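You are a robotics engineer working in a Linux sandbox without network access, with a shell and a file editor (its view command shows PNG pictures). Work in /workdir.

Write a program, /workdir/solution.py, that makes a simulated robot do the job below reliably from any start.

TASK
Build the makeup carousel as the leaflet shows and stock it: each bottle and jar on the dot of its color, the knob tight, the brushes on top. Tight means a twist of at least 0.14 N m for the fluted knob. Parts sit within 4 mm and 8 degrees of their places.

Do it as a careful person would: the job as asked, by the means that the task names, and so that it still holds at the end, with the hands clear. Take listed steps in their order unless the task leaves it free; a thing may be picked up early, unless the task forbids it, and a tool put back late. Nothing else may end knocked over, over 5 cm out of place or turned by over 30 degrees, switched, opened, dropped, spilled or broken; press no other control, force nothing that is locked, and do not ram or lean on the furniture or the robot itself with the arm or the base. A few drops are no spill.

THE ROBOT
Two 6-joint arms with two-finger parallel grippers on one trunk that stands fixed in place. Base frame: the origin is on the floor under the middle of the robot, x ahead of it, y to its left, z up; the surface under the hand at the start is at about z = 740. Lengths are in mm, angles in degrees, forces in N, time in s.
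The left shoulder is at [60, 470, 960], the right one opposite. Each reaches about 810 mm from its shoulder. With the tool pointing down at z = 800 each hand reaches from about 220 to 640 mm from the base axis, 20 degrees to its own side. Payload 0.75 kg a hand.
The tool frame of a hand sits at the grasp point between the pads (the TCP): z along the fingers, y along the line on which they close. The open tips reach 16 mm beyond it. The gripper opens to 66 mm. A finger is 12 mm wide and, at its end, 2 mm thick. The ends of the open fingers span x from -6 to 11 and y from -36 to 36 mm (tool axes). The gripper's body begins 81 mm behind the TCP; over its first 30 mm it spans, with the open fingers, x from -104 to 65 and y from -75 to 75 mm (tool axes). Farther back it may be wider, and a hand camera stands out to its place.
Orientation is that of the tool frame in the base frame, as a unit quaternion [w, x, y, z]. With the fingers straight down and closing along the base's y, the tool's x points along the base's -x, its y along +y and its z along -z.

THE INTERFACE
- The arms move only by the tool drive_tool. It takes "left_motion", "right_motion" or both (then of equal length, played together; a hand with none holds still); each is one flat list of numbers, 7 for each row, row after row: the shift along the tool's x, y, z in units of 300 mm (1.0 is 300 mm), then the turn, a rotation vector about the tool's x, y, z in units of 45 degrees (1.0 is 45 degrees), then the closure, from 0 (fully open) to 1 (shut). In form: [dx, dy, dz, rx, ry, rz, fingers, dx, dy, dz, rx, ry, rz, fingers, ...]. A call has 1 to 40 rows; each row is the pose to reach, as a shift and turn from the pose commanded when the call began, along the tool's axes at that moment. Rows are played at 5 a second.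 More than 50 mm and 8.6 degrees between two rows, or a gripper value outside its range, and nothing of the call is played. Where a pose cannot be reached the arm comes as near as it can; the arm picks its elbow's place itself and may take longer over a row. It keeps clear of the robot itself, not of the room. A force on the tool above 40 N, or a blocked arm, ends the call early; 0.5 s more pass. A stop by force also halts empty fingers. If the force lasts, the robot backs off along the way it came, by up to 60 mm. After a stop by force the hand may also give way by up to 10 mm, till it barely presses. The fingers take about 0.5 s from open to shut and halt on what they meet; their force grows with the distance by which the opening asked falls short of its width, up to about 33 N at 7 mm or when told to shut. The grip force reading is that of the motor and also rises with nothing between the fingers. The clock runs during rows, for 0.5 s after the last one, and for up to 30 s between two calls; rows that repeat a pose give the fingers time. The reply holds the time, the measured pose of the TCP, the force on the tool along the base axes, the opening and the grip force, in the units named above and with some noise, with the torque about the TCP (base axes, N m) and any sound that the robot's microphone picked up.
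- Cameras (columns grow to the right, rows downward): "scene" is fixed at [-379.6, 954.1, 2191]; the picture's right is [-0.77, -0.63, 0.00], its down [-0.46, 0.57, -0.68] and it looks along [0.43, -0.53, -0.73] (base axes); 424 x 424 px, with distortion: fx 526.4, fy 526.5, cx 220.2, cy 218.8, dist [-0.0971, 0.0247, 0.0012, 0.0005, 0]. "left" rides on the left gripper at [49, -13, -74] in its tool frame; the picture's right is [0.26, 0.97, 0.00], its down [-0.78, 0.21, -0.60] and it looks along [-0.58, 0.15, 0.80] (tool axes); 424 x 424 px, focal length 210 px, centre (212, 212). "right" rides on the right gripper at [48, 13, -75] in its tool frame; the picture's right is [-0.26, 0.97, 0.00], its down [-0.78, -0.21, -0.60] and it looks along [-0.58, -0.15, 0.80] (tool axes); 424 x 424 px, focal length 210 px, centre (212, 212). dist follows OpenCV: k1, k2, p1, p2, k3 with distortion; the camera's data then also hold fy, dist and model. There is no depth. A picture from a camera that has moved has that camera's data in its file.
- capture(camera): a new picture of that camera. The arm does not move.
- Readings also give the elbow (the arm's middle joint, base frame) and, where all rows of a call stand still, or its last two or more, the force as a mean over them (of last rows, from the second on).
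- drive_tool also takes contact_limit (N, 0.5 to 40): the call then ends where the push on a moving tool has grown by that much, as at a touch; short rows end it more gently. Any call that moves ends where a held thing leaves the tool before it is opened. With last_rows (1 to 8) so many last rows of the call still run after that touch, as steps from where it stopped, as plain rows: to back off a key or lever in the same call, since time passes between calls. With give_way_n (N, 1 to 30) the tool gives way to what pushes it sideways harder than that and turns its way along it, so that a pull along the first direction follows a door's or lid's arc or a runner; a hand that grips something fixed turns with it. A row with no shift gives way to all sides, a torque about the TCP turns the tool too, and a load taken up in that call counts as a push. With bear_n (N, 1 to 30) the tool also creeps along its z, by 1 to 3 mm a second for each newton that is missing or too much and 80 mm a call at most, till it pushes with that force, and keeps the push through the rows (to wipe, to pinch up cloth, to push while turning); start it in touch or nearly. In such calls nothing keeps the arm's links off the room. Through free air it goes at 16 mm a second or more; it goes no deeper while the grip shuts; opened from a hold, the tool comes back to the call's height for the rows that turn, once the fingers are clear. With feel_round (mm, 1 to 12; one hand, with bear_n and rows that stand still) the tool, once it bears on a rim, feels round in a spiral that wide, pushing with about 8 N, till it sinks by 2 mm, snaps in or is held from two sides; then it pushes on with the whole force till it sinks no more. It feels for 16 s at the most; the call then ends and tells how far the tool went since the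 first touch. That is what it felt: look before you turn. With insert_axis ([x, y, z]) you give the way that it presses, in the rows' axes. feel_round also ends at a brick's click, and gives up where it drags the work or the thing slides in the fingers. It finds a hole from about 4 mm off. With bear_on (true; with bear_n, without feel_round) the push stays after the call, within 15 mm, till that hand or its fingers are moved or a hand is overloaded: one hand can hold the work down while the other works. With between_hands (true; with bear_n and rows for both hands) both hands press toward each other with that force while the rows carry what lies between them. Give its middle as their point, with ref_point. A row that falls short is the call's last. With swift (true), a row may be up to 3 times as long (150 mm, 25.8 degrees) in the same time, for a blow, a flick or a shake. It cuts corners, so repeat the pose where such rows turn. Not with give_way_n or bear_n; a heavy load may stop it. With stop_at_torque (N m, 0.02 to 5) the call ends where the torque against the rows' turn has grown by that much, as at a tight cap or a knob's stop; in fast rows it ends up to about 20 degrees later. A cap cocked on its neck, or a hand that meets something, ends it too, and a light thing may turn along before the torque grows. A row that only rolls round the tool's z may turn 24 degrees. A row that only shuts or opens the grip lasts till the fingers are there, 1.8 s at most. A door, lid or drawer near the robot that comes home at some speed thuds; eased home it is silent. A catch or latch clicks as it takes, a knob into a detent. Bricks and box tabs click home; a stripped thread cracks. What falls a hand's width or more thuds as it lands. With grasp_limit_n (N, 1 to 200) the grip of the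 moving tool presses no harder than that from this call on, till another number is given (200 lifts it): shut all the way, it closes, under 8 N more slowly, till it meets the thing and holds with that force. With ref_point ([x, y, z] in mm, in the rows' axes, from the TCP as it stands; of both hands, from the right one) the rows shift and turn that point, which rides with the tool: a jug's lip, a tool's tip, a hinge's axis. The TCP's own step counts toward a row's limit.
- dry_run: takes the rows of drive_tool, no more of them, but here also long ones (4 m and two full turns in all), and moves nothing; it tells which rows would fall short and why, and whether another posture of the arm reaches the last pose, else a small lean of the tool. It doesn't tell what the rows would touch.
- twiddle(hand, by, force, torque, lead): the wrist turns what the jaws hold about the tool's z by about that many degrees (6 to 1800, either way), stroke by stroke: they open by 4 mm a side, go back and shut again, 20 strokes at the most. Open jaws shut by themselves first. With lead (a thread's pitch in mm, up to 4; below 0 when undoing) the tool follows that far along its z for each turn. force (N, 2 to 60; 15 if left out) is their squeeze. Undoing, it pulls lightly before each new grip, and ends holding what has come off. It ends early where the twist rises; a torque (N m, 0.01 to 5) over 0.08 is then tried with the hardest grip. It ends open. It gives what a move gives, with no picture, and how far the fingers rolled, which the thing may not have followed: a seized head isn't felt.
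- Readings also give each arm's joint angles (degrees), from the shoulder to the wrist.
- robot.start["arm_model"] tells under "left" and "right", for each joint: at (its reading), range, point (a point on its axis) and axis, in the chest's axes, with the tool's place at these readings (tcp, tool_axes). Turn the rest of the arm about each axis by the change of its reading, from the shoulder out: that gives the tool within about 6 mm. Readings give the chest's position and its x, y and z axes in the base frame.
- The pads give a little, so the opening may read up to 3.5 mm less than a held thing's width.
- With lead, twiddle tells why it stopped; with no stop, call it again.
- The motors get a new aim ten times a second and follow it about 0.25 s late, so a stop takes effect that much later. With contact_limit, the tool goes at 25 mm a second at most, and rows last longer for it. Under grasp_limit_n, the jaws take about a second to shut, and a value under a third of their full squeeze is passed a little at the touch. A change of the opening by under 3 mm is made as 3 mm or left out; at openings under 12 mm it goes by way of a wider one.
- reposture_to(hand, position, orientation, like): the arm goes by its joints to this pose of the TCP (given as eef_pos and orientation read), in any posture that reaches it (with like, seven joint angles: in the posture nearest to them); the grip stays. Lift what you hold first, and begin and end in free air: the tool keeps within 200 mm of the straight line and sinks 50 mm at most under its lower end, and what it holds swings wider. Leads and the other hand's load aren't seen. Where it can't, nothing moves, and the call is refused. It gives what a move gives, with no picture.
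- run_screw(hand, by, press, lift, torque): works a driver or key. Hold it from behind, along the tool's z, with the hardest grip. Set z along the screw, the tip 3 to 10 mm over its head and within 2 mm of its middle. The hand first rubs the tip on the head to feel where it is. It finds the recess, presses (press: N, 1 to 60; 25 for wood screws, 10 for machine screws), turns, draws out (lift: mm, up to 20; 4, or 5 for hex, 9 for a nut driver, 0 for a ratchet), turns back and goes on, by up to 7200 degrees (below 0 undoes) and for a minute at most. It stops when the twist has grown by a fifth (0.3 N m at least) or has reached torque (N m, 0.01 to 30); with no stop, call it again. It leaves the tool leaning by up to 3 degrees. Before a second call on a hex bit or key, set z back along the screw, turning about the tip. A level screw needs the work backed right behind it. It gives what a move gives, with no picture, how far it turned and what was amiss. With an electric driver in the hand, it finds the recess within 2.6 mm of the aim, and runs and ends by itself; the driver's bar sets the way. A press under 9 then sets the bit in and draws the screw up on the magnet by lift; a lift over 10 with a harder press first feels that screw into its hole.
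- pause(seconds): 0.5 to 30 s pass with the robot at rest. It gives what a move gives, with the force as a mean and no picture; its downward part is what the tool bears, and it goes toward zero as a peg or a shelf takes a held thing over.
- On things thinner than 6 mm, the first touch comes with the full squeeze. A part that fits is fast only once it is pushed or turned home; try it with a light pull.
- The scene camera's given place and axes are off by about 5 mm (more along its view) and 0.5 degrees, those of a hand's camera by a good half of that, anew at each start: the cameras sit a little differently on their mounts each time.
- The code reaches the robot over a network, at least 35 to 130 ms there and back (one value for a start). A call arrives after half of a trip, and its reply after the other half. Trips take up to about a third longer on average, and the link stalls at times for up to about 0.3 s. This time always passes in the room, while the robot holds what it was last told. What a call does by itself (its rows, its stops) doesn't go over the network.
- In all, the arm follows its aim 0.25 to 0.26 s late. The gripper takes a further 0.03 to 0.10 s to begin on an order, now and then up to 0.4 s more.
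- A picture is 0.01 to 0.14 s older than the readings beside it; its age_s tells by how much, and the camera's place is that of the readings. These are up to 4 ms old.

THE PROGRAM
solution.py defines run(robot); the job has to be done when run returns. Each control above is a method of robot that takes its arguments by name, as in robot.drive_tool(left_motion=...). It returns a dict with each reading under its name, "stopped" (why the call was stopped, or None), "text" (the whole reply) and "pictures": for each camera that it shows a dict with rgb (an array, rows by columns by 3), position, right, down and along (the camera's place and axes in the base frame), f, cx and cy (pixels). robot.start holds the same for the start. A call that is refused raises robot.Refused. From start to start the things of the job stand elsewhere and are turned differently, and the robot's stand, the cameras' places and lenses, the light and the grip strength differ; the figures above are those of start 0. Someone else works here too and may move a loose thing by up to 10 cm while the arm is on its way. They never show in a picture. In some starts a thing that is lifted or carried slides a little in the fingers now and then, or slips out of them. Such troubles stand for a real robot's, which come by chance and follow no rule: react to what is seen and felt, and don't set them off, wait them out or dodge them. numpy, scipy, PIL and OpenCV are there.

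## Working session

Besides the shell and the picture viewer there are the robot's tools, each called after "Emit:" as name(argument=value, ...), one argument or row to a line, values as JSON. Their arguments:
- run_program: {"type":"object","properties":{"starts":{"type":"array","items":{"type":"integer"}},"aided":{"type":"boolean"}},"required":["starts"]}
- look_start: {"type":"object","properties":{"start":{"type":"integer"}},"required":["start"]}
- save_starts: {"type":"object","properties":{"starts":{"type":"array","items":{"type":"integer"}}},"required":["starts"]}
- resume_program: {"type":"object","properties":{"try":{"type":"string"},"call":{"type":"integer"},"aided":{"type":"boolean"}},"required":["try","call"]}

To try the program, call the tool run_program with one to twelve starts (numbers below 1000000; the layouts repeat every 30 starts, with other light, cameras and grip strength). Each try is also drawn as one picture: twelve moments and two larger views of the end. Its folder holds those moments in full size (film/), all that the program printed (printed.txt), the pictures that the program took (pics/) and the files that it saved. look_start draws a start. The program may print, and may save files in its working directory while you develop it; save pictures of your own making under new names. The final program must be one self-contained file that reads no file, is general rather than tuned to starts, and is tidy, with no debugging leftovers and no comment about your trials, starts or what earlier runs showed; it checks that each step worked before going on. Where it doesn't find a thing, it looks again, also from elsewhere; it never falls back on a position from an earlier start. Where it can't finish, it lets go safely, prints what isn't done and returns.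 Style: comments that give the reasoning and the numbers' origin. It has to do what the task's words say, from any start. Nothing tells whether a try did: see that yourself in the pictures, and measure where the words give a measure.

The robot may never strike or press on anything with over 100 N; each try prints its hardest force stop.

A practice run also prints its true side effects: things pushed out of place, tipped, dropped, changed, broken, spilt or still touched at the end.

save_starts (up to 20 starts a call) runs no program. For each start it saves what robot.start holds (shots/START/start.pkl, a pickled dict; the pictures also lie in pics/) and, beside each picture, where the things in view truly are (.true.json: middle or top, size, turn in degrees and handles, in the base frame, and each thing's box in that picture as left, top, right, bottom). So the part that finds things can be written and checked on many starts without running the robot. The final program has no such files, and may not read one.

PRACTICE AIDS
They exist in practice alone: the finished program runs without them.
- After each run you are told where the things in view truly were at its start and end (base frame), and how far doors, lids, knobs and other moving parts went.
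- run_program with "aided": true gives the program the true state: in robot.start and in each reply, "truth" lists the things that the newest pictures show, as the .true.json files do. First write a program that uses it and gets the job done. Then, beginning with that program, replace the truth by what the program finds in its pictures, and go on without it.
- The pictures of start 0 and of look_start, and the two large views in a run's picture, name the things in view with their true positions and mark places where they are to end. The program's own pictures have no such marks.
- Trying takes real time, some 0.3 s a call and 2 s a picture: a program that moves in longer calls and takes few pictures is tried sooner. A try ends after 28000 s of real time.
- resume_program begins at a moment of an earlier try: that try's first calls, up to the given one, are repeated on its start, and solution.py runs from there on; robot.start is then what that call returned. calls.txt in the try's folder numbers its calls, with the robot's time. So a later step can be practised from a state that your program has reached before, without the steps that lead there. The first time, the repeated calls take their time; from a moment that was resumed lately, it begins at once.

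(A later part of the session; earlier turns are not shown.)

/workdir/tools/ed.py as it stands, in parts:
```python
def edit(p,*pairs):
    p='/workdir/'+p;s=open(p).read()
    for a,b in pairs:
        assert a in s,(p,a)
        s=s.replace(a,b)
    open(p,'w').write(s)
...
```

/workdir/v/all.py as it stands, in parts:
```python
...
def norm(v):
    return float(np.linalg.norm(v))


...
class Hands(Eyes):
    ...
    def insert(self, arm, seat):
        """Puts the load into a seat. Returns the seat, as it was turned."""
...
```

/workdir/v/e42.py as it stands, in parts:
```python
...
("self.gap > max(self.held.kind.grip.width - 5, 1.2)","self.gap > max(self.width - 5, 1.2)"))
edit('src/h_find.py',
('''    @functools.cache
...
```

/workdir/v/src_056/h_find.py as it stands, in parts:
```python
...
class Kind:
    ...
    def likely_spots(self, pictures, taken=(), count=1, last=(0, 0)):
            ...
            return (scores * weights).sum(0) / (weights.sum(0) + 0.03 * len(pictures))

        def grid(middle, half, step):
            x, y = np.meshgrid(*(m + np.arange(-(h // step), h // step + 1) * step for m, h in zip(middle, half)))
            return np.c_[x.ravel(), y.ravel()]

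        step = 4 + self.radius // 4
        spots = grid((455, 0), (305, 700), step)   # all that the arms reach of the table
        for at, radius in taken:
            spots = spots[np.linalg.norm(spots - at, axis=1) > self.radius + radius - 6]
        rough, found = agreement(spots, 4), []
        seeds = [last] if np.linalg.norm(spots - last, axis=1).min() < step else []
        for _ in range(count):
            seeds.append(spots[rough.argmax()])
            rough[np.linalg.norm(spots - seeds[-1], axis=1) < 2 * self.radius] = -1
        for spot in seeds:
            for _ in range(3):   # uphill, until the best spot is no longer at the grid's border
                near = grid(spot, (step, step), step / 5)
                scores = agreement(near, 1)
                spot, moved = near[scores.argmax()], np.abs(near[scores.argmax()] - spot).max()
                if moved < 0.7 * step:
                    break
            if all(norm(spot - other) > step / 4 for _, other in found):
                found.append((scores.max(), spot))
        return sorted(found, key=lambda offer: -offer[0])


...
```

```bash
cd /workdir; cat src/d_view.py src/g_arm.py; cat v/s153.py; ls dev; cat dev/drop.py; cat tools/build.py
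```

```text
# ------------------------------------------------------------------------------ pictures

FAINTEST_EDGE = 4.0   # grey levels a pixel: about twice what the grain makes
EDGE_NOISE = 0.8      # px; neighbouring points err together, so more than one point's scatter

# Each paint's log(R/G), log(B/G) and log brightness, less those of the table top, which takes
# out a camera's cast and exposure.
GREY = np.array([0.09, 0.11])
PAINTS = {"table": (0, 0, -0.05), "white": (0.09, 0.11, 0.1), "steel": (0.09, 0.12, 0.1), "black": (0.09, 0.08, -1.2),
          "gold": (0.29, -0.33, -0.1), "pink": (0.37, 0.16, 0), "rack": (0.17, 0.14, -0.2),
          "red": (0.95, 0.12, -0.6), "purple": (0.37, 0.68, -0.45), "yellow": (0.21, -0.6, -0.4),
          "teal": (-0.52, 0.04, -0.55), "blue": (-0.25, 0.41, -0.15), "tan": (0.27, -0.145, -0.1),
          "brown": (0.43, -0.23, -0.7), "bristle": (0.38, -0.08, -0.4)}

# A fitted pose, its inverse covariance, the share of the visible outline that lies on edges,
# and the share of the outline that is visible.
Fit = collections.namedtuple("Fit", "T info match visible")


def evidence(fit):
    """How much speaks for a fit. About a quarter of any outline finds edges by chance."""
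    return fit.visible * (fit.match - 0.25)


def tint(rgb):
    logs = np.log(np.asarray(rgb, np.float32) + 4)
    return np.stack([logs[..., 0] - logs[..., 1], logs[..., 2] - logs[..., 1], logs.mean(-1)], -1)


def likeness(tints, paint):
    """From 0 to 1, how well tints (relative to the table's) go with a paint."""
    if paint == "ground":   # the table, or the robot's black plate behind it
        return np.maximum(likeness(tints, "table"), 0.6 * likeness(tints, "black"))
    ideal = np.array(PAINTS[paint], np.float32)
    off = tints - ideal
    if paint == "black":
        return np.clip((-0.5 - tints[..., 2]) / 0.4, 0, 1) * (np.abs(off[..., :2]).max(-1) < 0.25)
    # Gloss, shade and blur change a paint's saturation and brightness much more than its hue.
    depth = norm(ideal[:2] - GREY)
    x, y = unit(ideal[:2] - GREY) if depth > 0.05 else (1, 0)
    miss = (((off[..., 0] * x + off[..., 1] * y) / (0.04 + 0.45 * depth ** 1.5)) ** 2
            + ((off[..., 1] * x - off[..., 0] * y) / (0.04 + 0.07 * depth)) ** 2 + (off[..., 2] / 0.6) ** 2)
    return 1 / (1 + (miss / 2) ** 2)


class Picture:
    """One picture of a hand camera, with the arm's calibration and its joint readings then."""

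    def __init__(self, data, calibration, q):
        self.data, self.calibration, self.q = data, calibration, q
        self.skew = np.zeros(3)   # a correction of the camera's place
        self.focal = data["f"]
        # The given centre counts from the picture's corner, arrays from the first pixel's middle.
        self.centre = np.array([data["cx"], data["cy"]]) - 0.5
        self.smooth = self.blurred(0.6)
        self.open = np.ones(self.smooth.shape[:2], bool)

    def blurred(self, by):
        return cv2.GaussianBlur(np.asarray(self.data["rgb"], np.float32), (0, 0), by)

    @property
    def camera(self):
        return shifted(self.calibration.tool(self.q) @ self.calibration.mount(), self.skew)

    def slopes(self):
        soft = self.blurred(1.0)
        return (np.stack([cv2.Sobel(soft, -1, 1, 0), cv2.Sobel(soft, -1, 0, 1)], -1) / 8).astype(np.float16)

    def tints(self):
        soft = self.blurred(1.0)
        tints = tint(soft)
        red, blue = tints[..., 0], tints[..., 1]
        green = self.open & (np.abs(red + blue + 0.25) < 0.12) & (np.abs(red - blue - 0.08) < 0.32)
        tints -= np.median(tints[green], 0) if green.sum() > 500 else np.float32((-0.04, -0.2, 4.85))
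        # An overexposed pixel has lost the camera's cast along with its colour.
        tints[(soft.min(-1) > 215) & (soft.max(-1) > 243)] = PAINTS["white"]
        return tints

    def clear_of(self, bodies):
        """The pixels that show none of some convex bodies, given by points in the camera's frame."""
        covered = np.zeros(self.open.shape, np.uint8)
        for points in bodies:
            cv2.fillConvexPoly(covered, cv2.convexHull(np.rint(self.project(points)).astype(np.int32)), 1)
        return cv2.dilate(covered, np.ones((5, 5), np.uint8)) == 0

    def cover_fingers(self, gap):
        self.open = self.clear_of(carry(inverse(self.calibration.mount()), corners) for corners in fingers(gap))
        self.open[-42:] = False   # the gripper's rail

    def without(self, things):
        """A copy that leaves out what these things account for."""
        bodies = [carry(inverse(self.camera) @ t.T, t.kind.balls[:, :3]) for t in things]
        rest = copy.copy(self)
        rest.tints, rest.slopes = self.tints, self.slopes
        rest.open = self.open & self.clear_of(points for points in bodies if points[:, 2].min() > 20)
        return rest

    def project(self, points):
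        return points[..., :2] / np.maximum(points[..., 2:], 1.0) * self.focal + self.centre

    def rays(self, pixels):
        flat = (np.asarray(pixels, float) - self.centre) / self.focal
        return np.concatenate([flat, np.ones_like(flat[..., :1])], -1)

    def shows(self, pixels):
        i = np.rint(pixels).astype(int)
        size = np.array(self.open.shape[::-1])
        inside = ((i >= 3) & (i < size - 3)).all(-1)
        i = np.clip(i, 0, size - 1)
        return inside & self.open[i[..., 1], i[..., 0]]

    def sample(self, pixels):
        pixels = pixels.astype(np.float32)
        return cv2.remap(self.smooth, pixels[..., 0], pixels[..., 1], cv2.INTER_CUBIC, borderMode=cv2.BORDER_REPLICATE)

    def outline(self, marks, T):
        """Pixels and inward normals of edge points of a part at T (in the camera's frame)."""
        points = carry(T, marks[:, :3])
        pixels = self.project(points)
        run = self.project(points + marks[:, 3:6] @ T[:3, :3].T) - pixels
        return pixels, unit(run)[:, ::-1] * (1, -1), np.linalg.norm(run, axis=1) * points[:, 2] / self.focal

    def visible(self, shape, T, others=(), most=4000):
        """Which of a shape's edge points this picture shows; others are (shape, pose) in the way."""
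        eye = inverse(T)[:3, 3]
        marks = shape.edges(eye)
        marks = marks[::1 + len(marks) // most]
        pixels, _, length = self.outline(marks, T)
        seen = self.shows(pixels) & (length > 0.12) & (carry(T, marks[:, :3])[:, 2] > 15)
        for other, where in [(shape, T), *others]:
            i = np.flatnonzero(seen)
            back = inverse(where)
            seen[i] = ~other.hides(carry(back @ T, marks[i, :3]), back[:3, 3])
        return marks, seen

    def edge_strength(self, pixels, normals, cues, steps):
        """Colour slope across each edge at the given steps along its normal."""
        along = normals[:, ::-1] * (1, -1)
        grid = pixels[:, None] + np.r_[steps[0] - 0.5, steps, steps[-1] + 0.5][:, None] * normals[:, None]
        colour = sum(self.sample(grid + k * along[:, None]) for k in (-1, 0, 1)) / 3
        slope = colour[:, 2:] - colour[:, :-2]
        agrees = (slope * cues[:, None]).sum(-1) >= 0
        return np.linalg.norm(slope, axis=-1) * agrees

    def nearest_edges(self, pixels, normals, cues, reach):
        """How far along each normal the likeliest edge lies, and its strength (0 for none)."""
        steps = np.arange(-np.ceil(reach) - 0.5, np.ceil(reach) + 0.6, 0.5)
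        s = self.edge_strength(pixels, normals, cues, steps)
        before, here, after = s[:, :-2], s[:, 1:-1], s[:, 2:]
        peak = (here >= before) & (here > after) & (here > FAINTEST_EDGE)
        merit = peak * np.sqrt(here) * np.exp(-0.5 * (steps[1:-1] / (0.6 * reach)) ** 2)
        row, k = np.arange(len(s)), merit.argmax(1)
        a, b, c = before[row, k], here[row, k], after[row, k]
        fine = np.clip(0.25 * (a - c) / np.minimum(a - 2 * b + c, -1e-6), -0.25, 0.25)
        return steps[1:-1][k] + fine, b * peak[row, k]

    def fit(self, shape, T, prior, others=(), reaches=(4, 3, 2.5, 2, 1.5, 1.5), start=None):
        """Slides a shape onto the picture's edges; prior is the firmness of the expected pose T."""
        expected, T = T, T if start is None else start
        for i, reach in enumerate(reaches):
            if i % 3 == 0:
                marks, seen = self.visible(shape, T, others)
                marks = marks[seen]
            if len(marks) < 12:
                return Fit(T, np.zeros((6, 6)), 0.0, 0.0)
            pixels, normals, _ = self.outline(marks, T)
            points = carry(T, marks[:, :3])
            # Close up, the shapes' own errors of about 0.6 mm are more than a pixel.
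            slack = np.clip(0.6 * self.focal / points[:, 2], 0.9, 1.8)
            reach = max(reach, np.median(slack) + 0.6)
            gaps, strength = self.nearest_edges(pixels, normals, marks[:, 6:], reach)
            pull = np.c_[normals, -(normals * points[:, :2]).sum(1) / points[:, 2]] * self.focal / points[:, 2:]
            pull = pull @ T[:3, :3]
            J = np.c_[pull, np.radians(np.cross(marks[:, :3], pull))]
            step, back = np.zeros(6), offset(T, expected)
            for _ in range(3):
                miss = gaps - J @ step
                weight = np.minimum(strength / 15, 1) / (1 + (miss * 4 / reach) ** 2) / EDGE_NOISE ** 2
                info = J.T @ (J * weight[:, None])
                step = np.linalg.solve(info + prior, J.T @ (weight * gaps) + prior @ back)
            T = T @ nudge(step)
        return Fit(T, info, float(np.mean((strength > 0) & (np.abs(miss) < slack))), len(marks) / len(seen))

    def search(self, shape, guesses, span, others=()):
        """Slides each guess by up to span pixels onto the most edges. Returns (score, pose) of each."""
        results = []
        for T in guesses:
            marks, seen = self.visible(shape, T, others, most=400)
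            marks = marks[seen]
            if len(marks) < 12:
                results.append((0.0, T))
                continue
            pixels, normals, _ = self.outline(marks, T)
            grid = np.rint(pixels).astype(int)[:, :, None] + np.arange(-span, span + 1)
            grid = np.clip(grid, 0, len(self.open) - 1)
            slope = np.einsum("nvuck,nk->nvuc", self.slopes[grid[:, 1, :, None], grid[:, 0, None, :]], normals)
            agrees = np.einsum("nvuc,nc->nvu", slope, marks[:, 6:]) >= 0
            score = (np.minimum(np.linalg.norm(slope, axis=-1), 12) * agrees).mean(0)
            v, u = np.unravel_index(score.argmax(), score.shape)
            results.append((score.max(), self.slid(T, pixels.mean(0), (u - span, v - span))))
        return results

    def paint_match(self, kind, T):
        """From 0 to 1, how well the colours along a solid part's axis go with its paints."""
        points, paints = np.outer(np.linspace(0.1, 0.95, 18) * kind.height, UP), [s[0] for s in kind.shape.solids]
        if len(set(paints) - {None}) < 2:   # it is the same at both ends
            return 1.0
        pixels = np.rint(self.project(carry(T, points))).astype(int)
        solids = kind.shape.cast(points, inverse(T)[:3, 3])[0]
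        alike = [likeness(self.tints[v, u], paints[k]) for (u, v), k in zip(pixels, solids)
                 if paints[k] and self.shows(np.array([u, v]))]
        return np.mean(alike or [0.85])   # with no paint in sight, what a true match mostly gets

    def patch_match(self, kind, T):
        """From 0 to 1, how well a part's silhouette agrees with the patch of the table that is hidden."""
        across = np.mgrid[-1:1:31j, -1:1:31j, 0:1].reshape(3, -1).T * (0.6 * kind.height + 14)
        points = carry(T, UP * kind.height / 2) + across
        points = points[self.shows(self.project(points))]
        u, v = np.rint(self.project(points)).astype(int).T
        inside = kind.shape.cast(carry(inverse(T), 2 * points), inverse(T)[:3, 3])[0] >= 0
        hidden = likeness(self.tints[v, u], "table") < 0.5
        return ((inside & hidden).sum() + 1) / ((inside | hidden).sum() + 2)

    def slid(self, T, pixel, by):
        """The pose T, swung about the camera so that its picture moves by so many pixels."""
        swing = np.cross(unit(self.rays(pixel)), unit(self.rays(np.add(pixel, by))))
        return nudge(np.r_[0, 0, 0, np.degrees(swing)]) @ T


# -------------------------------------------------------------------------------- motion

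OPEN = 66.0
PAD = np.array([1.5, 0.0, 8.0])   # the middle of the pads, in the tool's frame
STIFFNESS = np.array([0.75, 4.6, 4.0, 1.4, 0.65, 0.18])   # N m for a degree between aim and reading
# Friction: by how many degrees each joint's aim leads its reading at rest (row 0), while it
# moves up (row 1) and while it moves down (row -1), and how much a short move of it scatters.
LEAD = np.array([[0, -0.15, 0, 0, 0, 0], [0.1, 0.95, 0.45, 0.35, 0.22, 0.2], [-0.1, 0.15, -0.45, -0.35, -0.22, -0.2]])
SHOULDER_LEAD = (0, -0.1, -0.22)   # in the same rows: what each N m of the arm's own weight adds
SHOULDER_LIMIT = 11.6   # N m of weight; under more, the shoulder does not rise
SCATTER = np.array([0.06, 0.15, 0.15, 0.2, 0.13, 0.15])


class Trouble(Exception):
    """A step did not work; the message says how."""


class Arm:
    """One arm. It takes true poses, and makes up for its readings' errors and its friction."""

    def __init__(self, robot, side):
        self.robot, self.side = robot, side
        self.calibration = Calibration(side)
        self.closure = 0.0
        self.held, self.width = None, 0.0   # its load, and how wide that is between the pads
        self.skew = None   # while it watches the other hand: the shift that makes the two see alike
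        self.mate = None
        self.note(robot.start)
        self.aim = self.q.copy()
        self.bias = np.zeros(6)   # what the last moves needed on top of LEAD

    def note(self, reply):
        self.reply = reply
        self.q = read_joints(self.side, reply)
        self.gap = reply[self.side + "_finger_gap"]
        if self.mate and self.mate.reply is not reply:   # an arm at rest creeps by millimetres
            self.mate.note(reply)

    @property
    def T(self):
        return self.calibration.tool(self.q)

    @property
    def watcher(self):
        """The arm whose camera best shows how this one's load meets its seat."""
        return self if self.mate.skew is None else self.mate

    @property
    def mass(self):
        return self.held.kind.mass if self.held else 0.0

    def balls(self, q, gap):
        """Balls that fill the hand and the forearm."""
        T, joints = self.calibration.tool(q), chain(self.side, self.calibration.true_joints(q))[1]
        hand = hand_balls(self.side, round(gap))
        forearm = np.c_[np.linspace(joints[3], joints[2], 8), np.full(8, 40)]
        return np.vstack([np.c_[carry(T, hand[:, :3]), hand[:, 3]], forearm])

    def reading_for(self, T):
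        q = self.calibration.reading_for(T)
        if q is None:
            raise Trouble("the %s arm cannot reach there" % self.side)
        return q

    def lead(self, q, ways):
        weight = gravity_load(self.side, q)
        lead = LEAD[ways, np.arange(6)] + self.bias - (gravity_load(self.side, q, self.mass) - weight) / STIFFNESS
        lead[1] = min(lead[1] + SHOULDER_LEAD[ways[1]] * weight[1], 69.8 - q[1])   # its range ends at 70
        return lead

    def play(self, aims, **options):
        """Plays joint aims as rows. Returns False if the robot ended the call early."""
        # Within the limits for a row. Under a heavy load, haste reads as a force and stops the call.
        steps, longest = [self.aim], 40 if self.mass < 0.2 else 16
        for aim in aims:
            d = offset(chain(self.side, steps[-1])[0], chain(self.side, aim)[0])
            rolls = np.array_equal(steps[-1][:5], aim[:5])
            n = 1 + int(max(norm(d[:3]) / longest, norm(d[3:]) / (16 if rolls else 7.5)))
            steps += list(np.linspace(steps[-1], aim, n + 1)[1:])
        # Twenty rows turn by less than half a circle, so their rotation vectors stay unambiguous.
        for first in range(1, len(steps), 20):
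            start, batch = chain(self.side, self.aim)[0], steps[first:first + 20]
            rows = [np.r_[offset(start, chain(self.side, aim)[0]) / np.repeat((300, 45), 3), self.closure]
                    for aim in batch]
            try:
                self.note(self.robot.drive_tool(**{self.side + "_motion": np.ravel(rows).tolist()}, **options))
            except self.robot.Refused as refusal:
                raise Trouble("a move was refused (%s)" % refusal)
            if self.reply["stopped"] or "out of reach" in self.reply["text"]:
                self.take_aim()
                return False
            self.aim = batch[-1]
        return True

    def take_aim(self):
        """Rows count from the commanded pose. Where a call has left that unknown, this sets it."""
        self.aim = self.q.copy()
        at, turned, joints = (self.reply[self.side + key] for key in ("_eef_pos", "_orientation", "_joint angles"))
        with contextlib.suppress(self.robot.Refused):
            self.note(self.robot.reposture_to(hand=self.side, position=at, orientation=turned, like=joints))

    @property
    def grips(self):
        # The pads give by up to 3.5 mm, and by 1.3 mm on the thin dividers.
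        return self.held is not None and self.gap > max(self.width - 5, 1.2)

    def track(self, readings, free=True):
        """Leads the joints through a list of readings. In free air, it learns from how they follow."""
        aims, before, ways, runs, self.skew = [], self.q, np.zeros(6, int), np.zeros(6), None
        for q in readings:
            step = np.where(np.abs(q - before) > 0.03, q - before, 0)
            runs = np.where(step * ways < 0, 0, runs) + np.abs(step)
            ways = np.where(step != 0, np.sign(step).astype(int), ways)
            before = before + step
            aims.append(q + self.lead(q, ways))
        finished = self.play(aims + aims[-1:])
        if self.held and not self.grips:
            raise Trouble("the %s slipped out of the fingers" % self.held.name)
        if not finished:
            raise Trouble("the %s arm was stopped" % self.side)
        if free:
            self.bias += 0.5 * np.clip(readings[-1] - self.q, -1, 1) * (ways != 0)

    def straight(self, A, B, step):
        """Readings along the straight way between two poses, with a gentle start and end."""
        d = offset(A, B)
        n = 2 + int(1.5 * max(norm(d[:3]) / step, norm(d[3:]) / 7))
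        return [self.reading_for(A @ nudge(d * share)) for share in eased(n)]

    def line(self, T, step=25, free=True):
        self.track(self.straight(self.T, T, step), free)

    def settle(self, T, point, spreads, tries=8):
        """Corrects until a point that rides with the tool is where it would be with the tool at T,
        to within spreads (shifts and turns in the base's axes)."""
        frame = pose(point, T[:3, :3].T)
        for attempt in range(tries + 1):
            miss = offset(self.T @ frame, T @ frame) / spreads
            # That is five times the scatter of a move, and more force than friction feigns.
            if attempt and miss[2] * spreads[2] < -5 and self.reply[self.side + "_force"][2] > 7:
                self.relax()
                raise Trouble("the %s hand has come down on something" % self.side)
            if norm(miss) < 1 or attempt == tries:
                return
            J = transfer(inverse(frame)) @ jacobian(self.side, self.q) / np.array(spreads)[:, None]
            # Each joint that moves adds its scatter, so as few as possible are to move.
            offers = []
            for chosen in itertools.product((0, 1), repeat=6):
                A = J * chosen
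                step = np.linalg.solve(A.T @ A + np.eye(6) / 4, A.T @ miss)
                offers.append((norm(miss - A @ step) ** 2 + norm(A * SCATTER) ** 2, step))
            self.track([self.q + min(offers[1:], key=lambda offer: offer[0])[1]])

    def roll(self, angle):
        """Rolls the downward hand to an angle. Returns the twist (N m) that the wrist then bears,
        its own friction included: the mean of what its lag and the torque reading tell."""
        for step in np.linspace(self.aim[5], angle, 2 + int(abs(angle - self.aim[5]) / 160))[1:]:
            if not self.play([np.r_[self.aim[:5], step]] * 2):
                raise Trouble("the %s wrist was stopped" % self.side)
        return ((self.aim[5] - self.q[5]) * STIFFNESS[5] + self.reply[self.side + "_torque"][2]) / 2

    def open_to(self, gap):
        if abs(self.closure - (1 - min(gap, OPEN) / OPEN)) > 0.01:
            self.closure = 1 - min(gap, OPEN) / OPEN
            self.play([self.aim] * 2)

    def shut(self):
        self.closure = 1.0
        self.play([self.aim] * 2, grasp_limit_n=200)

    def relax(self):
        """Stops pressing on what the hand has met."""
        self.play([self.q + self.lead(self.q, np.zeros(6, int))] * 2)

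    def look(self):
        picture = Picture(self.robot.capture(camera=self.side)["pictures"][self.side], self.calibration, self.q)
        picture.cover_fingers(self.gap)
        if self.skew is not None:
            picture.skew = self.skew
        return picture


def eased(n):
    return (1 - np.cos(np.pi * np.arange(1, n + 1) / n)) / 2


def swing(a, b):
    """Readings between two postures, by the joints."""
    n = 2 + int(1.5 * np.max(np.abs(b - a) / (4, 4, 5, 7, 7, 7)))
    return [a + (b - a) * share for share in eased(n)]
import sys;sys.path.insert(0,'/workdir/tools')
from rp import *
h,P,err=replay('056_start153');print(err);W=h.world
for t in W.things: print(t.name,t.T[:3,3].round(),round(yaw_of(t.T)),end='; ')
print()
knob=W.one(KNOB);others=[t for t in W.things if t is not knob]
taken=[(t.disc[0],t.kind.radius) for t in others]
for score,spot in KNOB.likely_spots(P,taken,6):
    knob.put(upright(*spot,740));vs=W.best_views(knob,P)[:3]
    print(round(score,2),spot,[(round(f.match,2),round(f.visible,2)) for f in [W.sight(knob,p,4) for p in vs]])
print([ (t['name'],t['centre']) for t in json.load(open(glob.glob('shots/3/pics/*scene.true.json')[0])) if 'knob' in t['name']] if 0 else '')
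body.py
crook.py
drop.py
e1.py
e2.py
e3.py
e4.py
e5.py
e6.py
e7.py
e8.py
full.py
knob.py
r145.py
res_old.txt
slip.py
spy.py
survey.py
sv.py
def tell(job,robot,thing):
    r=robot.capture(camera='scene');word=thing.name.split()[-1]
    job.log('TRUTH',[(t['centre'],t.get('tilt')) for t in r.get('truth') or [] if word in t['name'] and norm(np.subtract(t['centre'][:2],thing.spot))<220],'MODEL',thing.ball[0].round(),round(lean_of(thing.T)))
def let_fall(job,arm,h,tilt,rs):
    thing=arm.held;T=arm.T;depth=thing.depth(T);arm.line(raised(T,h),20);a=rs.uniform(0,6.28)
    if tilt: arm.line(arm.T@nudge((0,0,0,tilt*np.cos(a),tilt*np.sin(a),0)),20)
    arm.open_to(arm.gap+9);arm.held=None
    try: arm.line(raised(T,max(h+20,depth+12,85)),20)
    finally: arm.held=thing;arm.shut()
    if not arm.grips: raise Trouble('the %s slipped out of the fingers'%thing.name)
def run(robot):
    def body(robot):
        rs=np.random.RandomState(int(abs(np.asarray(robot.start['pictures']['scene']['rgb']).sum()))%10**6);done=set()
        class Slippy(Job):
            def pick(s,thing,plan):
                Job.pick(s,thing,plan)
                if thing.kind is DIVIDER and not done and rs.rand()<.2:
                    done.add(thing);h=rs.uniform(10,40);s.log('TEST drop',thing.name,round(h));let_fall(s,plan.arm,h,0,rs)
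        Slippy.__qualname__='Slippy';globals()['Slippy']=Slippy
        job=Slippy(robot);job.find_kit();job.mark('survey');w=job.world
        job.find_kit=tuple
        kinds=[LACQUERS[rs.randint(2)],FOUNDATIONS[rs.randint(2)],PERFUME,COLUMN,BRUSH,BRUSH]
        for kind in [KNOB,JARS[rs.randint(2)]]+[kinds[i] for i in rs.permutation(6)[:2]]:
            thing=w.all(kind)[rs.randint(len(w.all(kind)))];n=[0];h,tilt=rs.uniform(50,110),rs.uniform(10,25)+20*(kind in SQUAT)
            def step(thing):
                n[0]+=1
                if n[0]==1:
                    plan=job.planner.stowage(thing)[0];job.pick(thing,plan);let_fall(job,plan.arm,h,tilt,rs)
                tell(job,robot,thing);job.mark('found')
                for _ in range(3):
                    if thing.lies: job.stow(thing)
                if thing.lies: raise Trouble('still lies')
                if not job.spot(thing,job.view(job.planner.nearer_arm(thing.spot),thing.T[:3,3],260),8): raise Trouble('does not stand')
            job.log('TEST',thing.name,round(h),round(tilt));job.patience=40
            try: job.persist(step,thing);job.log('RESULT ok',thing.name,n[0])
            except Trouble as e:
                job.log('RESULT failed',thing.name,e)
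                for arm in job.arms:
                    if arm.held: job.release(arm,arm.held.T)
            tell(job,robot,thing);job.mark('tested')
        job.patience=12
        for phase in (job.build,job.leave):
            try: phase()
            except Trouble as trouble: print("Giving up: %s."%trouble)
        print("Not done: "+"; ".join(job.undone()) if job.undone() else "The carousel is built and stocked.")
    harness(robot,body)
import sys,glob,re
src=''.join(open(f).read() for f in sorted(glob.glob('/workdir/src/*.py')))
if len(sys.argv)==1:
    src=re.sub(r'(?m)^ *self\.(log|mark|seen)\(.*\)\n','',src)
for f in sys.argv[1:]: src+='\n\n'+open('/workdir/dev/spy.py').read()+'\n\n'+open(f'/workdir/dev/{f}.py').read()
open('/workdir/solution.py','w').write(src);compile(src,'solution.py','exec');print(len(src.splitlines()),'lines')
```

```bash
cd /workdir; cat tools/rp.py tools/ed.py dev/spy.py; cat > /tmp/e1.py <<'E'
import sys;sys.path.insert(0,'/workdir/tools')
from ed import *
edit('src/h_find.py',
('''            x, y = np.meshgrid(*(m + np.arange(-(h // step), h // step + 1) * step for m, h in zip(middle, half)))
            return np.c_[x.ravel(), y.ravel()]
''','''            x, y = np.meshgrid(*(m + np.arange(-(h // step), h // step + 1) * step for m, h in zip(middle, half)))
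            spots = np.c_[x.ravel(), y.ravel()]
            for at, radius in taken:
                spots = spots[np.linalg.norm(spots - at, axis=1) > self.radius + radius - 6]
            return spots
'''),
('''        for at, radius in taken:
            spots = spots[np.linalg.norm(spots - at, axis=1) > self.radius + radius - 6]
        rough''','''        rough'''),
('''                near = grid(spot, (step, step), step / 5)
''','''                near = np.vstack([spot, grid(spot, (step, step), step / 5)])
'''))
E
python3 /tmp/e1.py; python3 tools/build.py; time python3 v/s153.py
```

```text
"""replays the survey of a clean run from its saved pictures"""
from lib import *
import os
from PIL import Image
Eyes.log=lambda s,*a:None
Eyes.mark=lambda s,*a:None
def files(run):
    return sorted((f for f in glob.glob(f'/workdir/runs/{run}/pics/*.png') if 'scene' not in f),key=lambda f:int(os.path.basename(f).split('_')[0]))
def picture(f,cal):
    side='left' if 'left' in f else 'right';j=json.load(open(f[:-3]+'json'))
    R=Rotation.from_matrix(np.c_[j['right'],j['down'],j['along']]).as_matrix()
    q=Calibration(side).reading_for(pose(j['position'],R)@inverse(camera_mount(side)))
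    p=Picture(dict(j,rgb=np.asarray(Image.open(f).convert('RGB'))),cal[side],q);p.file=f;p.cover_fingers(OPEN);return p
class FakeArm:
    def __init__(s,side): s.side=side;s.q=None
    def track(s,*a): pass
    def reading_for(s,T): return np.zeros(6)
def replay(run):
    fs=[f for f in files(run) if int(os.path.basename(f).split('_')[0])>0][:18]
    h=Eyes.__new__(Eyes);h.world=World();h.arms=[FakeArm('left'),FakeArm('right')];P=[]
    for a in h.arms: a.q=np.zeros(6)
    def tour(arm,aside=0):
        ps=[picture(f,{arm.side:arm.calibration}) for f in fs if arm.side in f];P.extend(ps);return ps
    h.tour=tour
    try: h.survey(0);err=''
    except Trouble as e: err=str(e)
    del h.tour
    return h,P,err
def edit(p,*pairs):
    p='/workdir/'+p;s=open(p).read()
    for a,b in pairs:
        assert a in s,(p,a)
        s=s.replace(a,b)
    open(p,'w').write(s)
def between(p,a,b,new):
    p='/workdir/'+p;s=open(p).read();i=s.index(a);j=s.index(b,i+1) if b else len(s);open(p,'w').write(s[:i]+new+s[j:])
import pickle, time, io, os, sys
np.set_printoptions(linewidth=200,suppress=True,precision=2)
class Spy:
    def __init__(s,robot):
        s._r=robot;s.start=robot.start;s.Refused=robot.Refused;s.n=0;s.f=open('log.pkl','wb');s.put(('start',{},robot.start))
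    def put(s,x): pickle.dump(x,s.f);s.f.flush()
    def __getattr__(s,name):
        f=getattr(s._r,name)
        def call(**kw):
            r=f(**kw);s.n+=1;s.put((name,kw,r));return r
        return call
def _kinds():
    return {('%s%d'%(k.name,k is EMPTY_RACK)):k for k in KIT+[DIVIDER,EMPTY_RACK]}
def save_state(obj,robot):
    class P(pickle.Pickler):
        def persistent_id(s,o):
            if o is robot: return 'robot'
            if isinstance(o,Kind): return '%s%d'%(o.name,o is EMPTY_RACK)
            if isinstance(o,type) and globals().get(o.__name__) is o and o.__module__==Kind.__module__: return 'class '+o.__name__
    f=io.BytesIO();P(f).dump(obj);return f.getvalue()
def load_state(b,robot):
    class U(pickle.Unpickler):
        def persistent_load(s,k): return robot if k=='robot' else Job if k=='class Slippy' else globals()[k[6:]] if k.startswith('class ') else _kinds()[k]
    h=U(io.BytesIO(b)).load();h.arms[0].mate,h.arms[1].mate=h.arms[::-1]
    for t in h.world.things: t.tried=getattr(t,'tried',[]);t.lean=getattr(t,'lean',np.eye(4));t.home=t.home and t.home._replace(period=360)
    return h
def harness(robot,body):
    import builtins,traceback,resource
    robot=Spy(robot);t0=time.time();count=collections.Counter();out=open('log.txt','w');said=[]
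    def log(*a): builtins.print(robot.n,*a,file=out,flush=True)
    def say(*a): log('SAY',*a);said.append(' '.join(map(str,(robot.n,*a))))
    globals()['print']=say
    Eyes.log=lambda s,*a:log(*a)
    def mark(s,k):
        count[k]+=1;k+=str(count[k]);robot.put({k:(robot.n,save_state(s,robot))})
        log('MARK',k,round(time.time()-t0),round(time.process_time()),resource.getrusage(0).ru_maxrss//1000)
    Eyes.mark=mark
    def seen(s): robot.capture(camera='scene');s.mark('trouble')
    Eyes.seen=seen
    try: body(robot)
    except Exception as e: log(traceback.format_exc());said.append('END %r %s'%(e,[f.name for f in traceback.extract_tb(e.__traceback__)][2:]))
    builtins.print(*[s[:110] for s in said[-3:]],sep='\n')
2727 lines

turntable [434. 255. 740.] -1; foot [392.  34. 740.] -4; deck [ 562. -157.  740.] 67; rack [ 557. -351.  740.] 148; perfume [ 513. -490.  740.] 15; purple lacquer [ 382. -287.  740.] 14; red lacquer [ 421. -484.  740.] -13; yellow jar [243. -39. 740.] -1; teal jar [ 349. -117.  740.] 1; brown foundation [ 385. -197.  740.] 32; tan foundation [425. -91. 740.] 13; brush [227. 105. 740.] -11; brush [387. 448. 740.] -1; brush [308. 444. 740.] -2; brush [446. 462. 740.] -1; glide ring [ 208. -145.  740.] -13; column [204. 249. 740.] 72; knob [ 232. -225.  740.] -5; divider [ 535. -387.  744.] 148; divider [ 550. -363.  744.] -32; divider [ 564. -339.  744.] 148; divider [ 579. -315.  744.] -32; 
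0.48 [ 235.2 -226.8] [(0.98, 0.44), (0.95, 0.44), (0.99, 0.58)]
0.3 [406.  -68.6] [(0.51, 0.45), (0.68, 0.51), (0.53, 0.27)]
0.26 [322.   79.8] [(0.33, 0.29), (0.53, 0.48), (0.39, 0.42)]
0.26 [378. -49.] [(0.42, 0.43), (0.44, 0.5), (0.44, 0.53)]
0.25 [ 431.2 -119. ] [(0.46, 0.29), (0.65, 0.26), (0.89, 0.19)]
0.24 [340.2 -32.2] [(0.44, 0.44), (0.48, 0.55), (0.26, 0.41)]

real	0m30.613s
user	0m30.561s
sys	0m0.142s
```

```bash
cd /workdir; cat v/deck2.py; echo ------; cat v/deck3.py; for s in 151 158; do echo == $s; grep -v "^$" runs/056_start$s/printed.txt | head -20; done; cat v/col.py; cat v/end.py
```

```text
import sys;sys.path.insert(0,'/workdir/tools')
from rp import *
class J(Job):
    def __init__(s,W): s.world=W
    def log(s,*a): print('   ',*a)
def show(tag,W,deck,p):
    b=deck.local;seat=deck.seat
    try: T=J(W).see_deck(deck,p);print(tag,'ok',offset(deck.parent.T@b,T).round(1))
    except Trouble as e: print(tag,e);deck.local=b;deck.seat=seat
run='052_start145';cal,_=pickle.load(open('v/s_%s.pkl'%run,'rb'))
F={int(os.path.basename(f).split('_')[0]):f for f in files(run)}
W=World();tt=Thing(TURNTABLE,upright(341.8,-25.7,766,248));col=Thing(COLUMN,tt.T@upright(0,0,5),tt);deck=Thing(DECK,tt.T@upright(0,0,107),col);knob=Thing(KNOB,deck.T@upright(0,0,13.8),deck)
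W.things=[tt,col,deck,knob]
for i in (735,760,775,807,825,855,888): show(i,W,deck,picture(F[i],cal))
for run in sorted(glob.glob('runs/044_*'))[:10]+sorted(glob.glob('runs/039_*'))[:10]:
    run=run[5:]
    try: L=load(run)
    except Exception: continue
    if 'tight1' not in L['states']: continue
    h=load_state(L['states']['knob1'][1],None);a,b=L['states']['knob1'][0],L['states']['tight1'][0]
    S=shots(run,h);deck=h.world.one(DECK);ks=[k for k in S if a<k<b]
    h.log=lambda *a:None;h.spot(h.world.one(TURNTABLE),S[ks[0]]);deck.put(deck.seat.T,deck.parent)
    out=[]
    for k in ks[1:]:
        try: T=J(h.world).see_deck(deck,S[k]);out.append(round(offset(deck.seat.T,T)[5],1))
        except Trouble as e: out.append(str(e));break
    print(run,out)
------
import sys;sys.path.insert(0,'/workdir/tools')
from rp import *
for run,c,yaw,ks in (('056_start151',(363,-23),158,(846,868,881,916,939,954,967,1003,1027,1042,1056)),('056_start158',(369,-40),-23,(722,736,746,768,782,796,820,834,848))):
    h,P,err=replay(run);cal={a.side:a.calibration for a in h.arms}
    F={int(os.path.basename(f).split('_')[0]):f for f in files(run)}
    W=World();tt=Thing(TURNTABLE,upright(*c,766,yaw));col=Thing(COLUMN,tt.T@upright(0,0,5),tt);deck=Thing(DECK,tt.T@upright(0,0,107),col);knob=Thing(KNOB,deck.T@upright(0,0,13.8),deck)
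    W.things=[tt,col,deck,knob]+[Thing(DIVIDER,tt.T@upright(0,0,0,y)@upright(60.5,0,FLOOR),tt) for y in range(0,360,90)]
    for k in ks:
        p=picture(F[k],cal)
        poses=[raised(deck.T,z)@nudge((0,0,0,a,b,c)) for z in (0,4) for a,b,c in itertools.product((-4,0,4),(-4,0,4),range(-24,25,4))]
        f=W.sight_among(deck,p,poses,12,firmness((5,5,4,4,4,5)))
        g=W.sight_among(tt,p,[spun(tt.T,b) for b in range(-12,13,3)],10,firmness((5,5,2,2,2,4)))
        n=W.sight_among(deck,p,[spun(deck.T,b) for b in range(-12,13,3)],10,firmness((5,5,3,.5,.5,4)))
        print(run,k,p.calibration.side[0],'free',offset(deck.T,p.camera@f.T).round(1),'%.2f'%f.match,'level',offset(deck.T,p.camera@n.T)[[0,1,2,5]].round(1),'%.2f'%n.match,'tt',offset(tt.T,p.camera@g.T).round(1),'%.2f %.2f'%(g.match,g.visible))
== 151
Try 1 with the teal jar: the teal jar slipped out of the fingers.
Try 1 with the column: the column does not go into its place.
Try 1 with the knob: the deck has come off its boss.
Try 2 with the knob: the deck has come off its boss.
Try 3 with the knob: the deck is not where it was.
Try 4 with the knob: the deck is not where it was.
The carousel is built and stocked.
== 158
Try 1 with the knob: the deck has come off its boss.
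The carousel is built and stocked.
import sys,glob,json,numpy as np,cv2
C={130:(341,-35),131:(306,5),132:(319,-11),133:(344,-44),134:(341,-32),135:(307,5),136:(363,-15),137:(327,-21),138:(340,-12),139:(317,-14)}
def rect(f,c,z,n=330,R=150):
    j=json.load(open(f[:-3]+'json'));im=cv2.imread(f)
    v,u=np.mgrid[:n,:n];P=np.dstack([c[0]+R-2*R*v/n,c[1]+R-2*R*u/n,np.full((n,n),z)])-j['position']
    d=P@j['along'];U=j['cx']+j['f']*(P@j['right'])/d;V=j['cy']+j['f']*(P@j['down'])/d
    o=cv2.remap(im,U.astype('f4'),V.astype('f4'),cv2.INTER_CUBIC)
    return (255*(o/255)**.75).astype('u1')
rows=[]
for s,c in C.items():
    fs=sorted((f for f in glob.glob(f'/workdir/runs/051_start{s}/pics/*.png') if 'scene' not in f),key=lambda f:int(f.split('/')[-1].split('_')[0]))
    N=[int(f.split('/')[-1].split('_')[0]) for f in fs];S=[f.split('_')[-1][0] for f in fs]
    J=[json.load(open(f[:-3]+'json')) for f in fs];D=[np.linalg.norm(np.subtract(j['position'],(*c,766))) for j in J]
    g=next(i for i in range(20,len(fs)) if ''.join(S[i:i+4])=='llrr' and all(205<d<290 for d in D[i:i+4]) and all(N[k+1]-N[k]>1 for k in range(i,i+3)))
    p=next(i for i in range(g+20,len(fs)) if S[i]!=S[i+1] and N[i+1]-N[i]==1)
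    near=[i for i in range(g,p) if np.hypot(*(np.array(J[i]['position'][:2])-c))<130]
    print(s,N[g],N[p],[N[i] for i in near[-8:]])
    t=[rect(fs[g+3],c,772),rect(fs[near[-1]],c,790),rect(fs[near[-5]],c,790),rect(fs[p],c,790)]
    cv2.putText(t[0],str(s),(5,25),0,.8,(0,0,255),2)
    rows.append(np.vstack(t))
cv2.imwrite('/workdir/v/a.png',np.hstack(rows[:5]));cv2.imwrite('/workdir/v/b.png',np.hstack(rows[5:]))
import sys,glob,json,numpy as np,cv2
run=sys.argv[1];starts=sys.argv[2:]
tiles=[]
for s in starts:
    d=f'/workdir/runs/{run}_start{s}'
    f=sorted(glob.glob(d+'/film/11_*.png'))[0];a=cv2.imread(f)[:,120:520]
    p=sorted(glob.glob(d+'/pics/*.png'),key=lambda f:int(f.split('/')[-1].split('_')[0]))
    p=[x for x in p if 'scene' not in x]
    b=cv2.resize(cv2.imread(p[-1]),(400,400))
    cv2.putText(a,s,(5,25),0,.8,(0,0,255),2)
    tiles.append(np.vstack([a,b]))
cv2.imwrite('/workdir/v/a.png',np.hstack(tiles[:5]));cv2.imwrite('/workdir/v/b.png',np.hstack(tiles[5:]))
```

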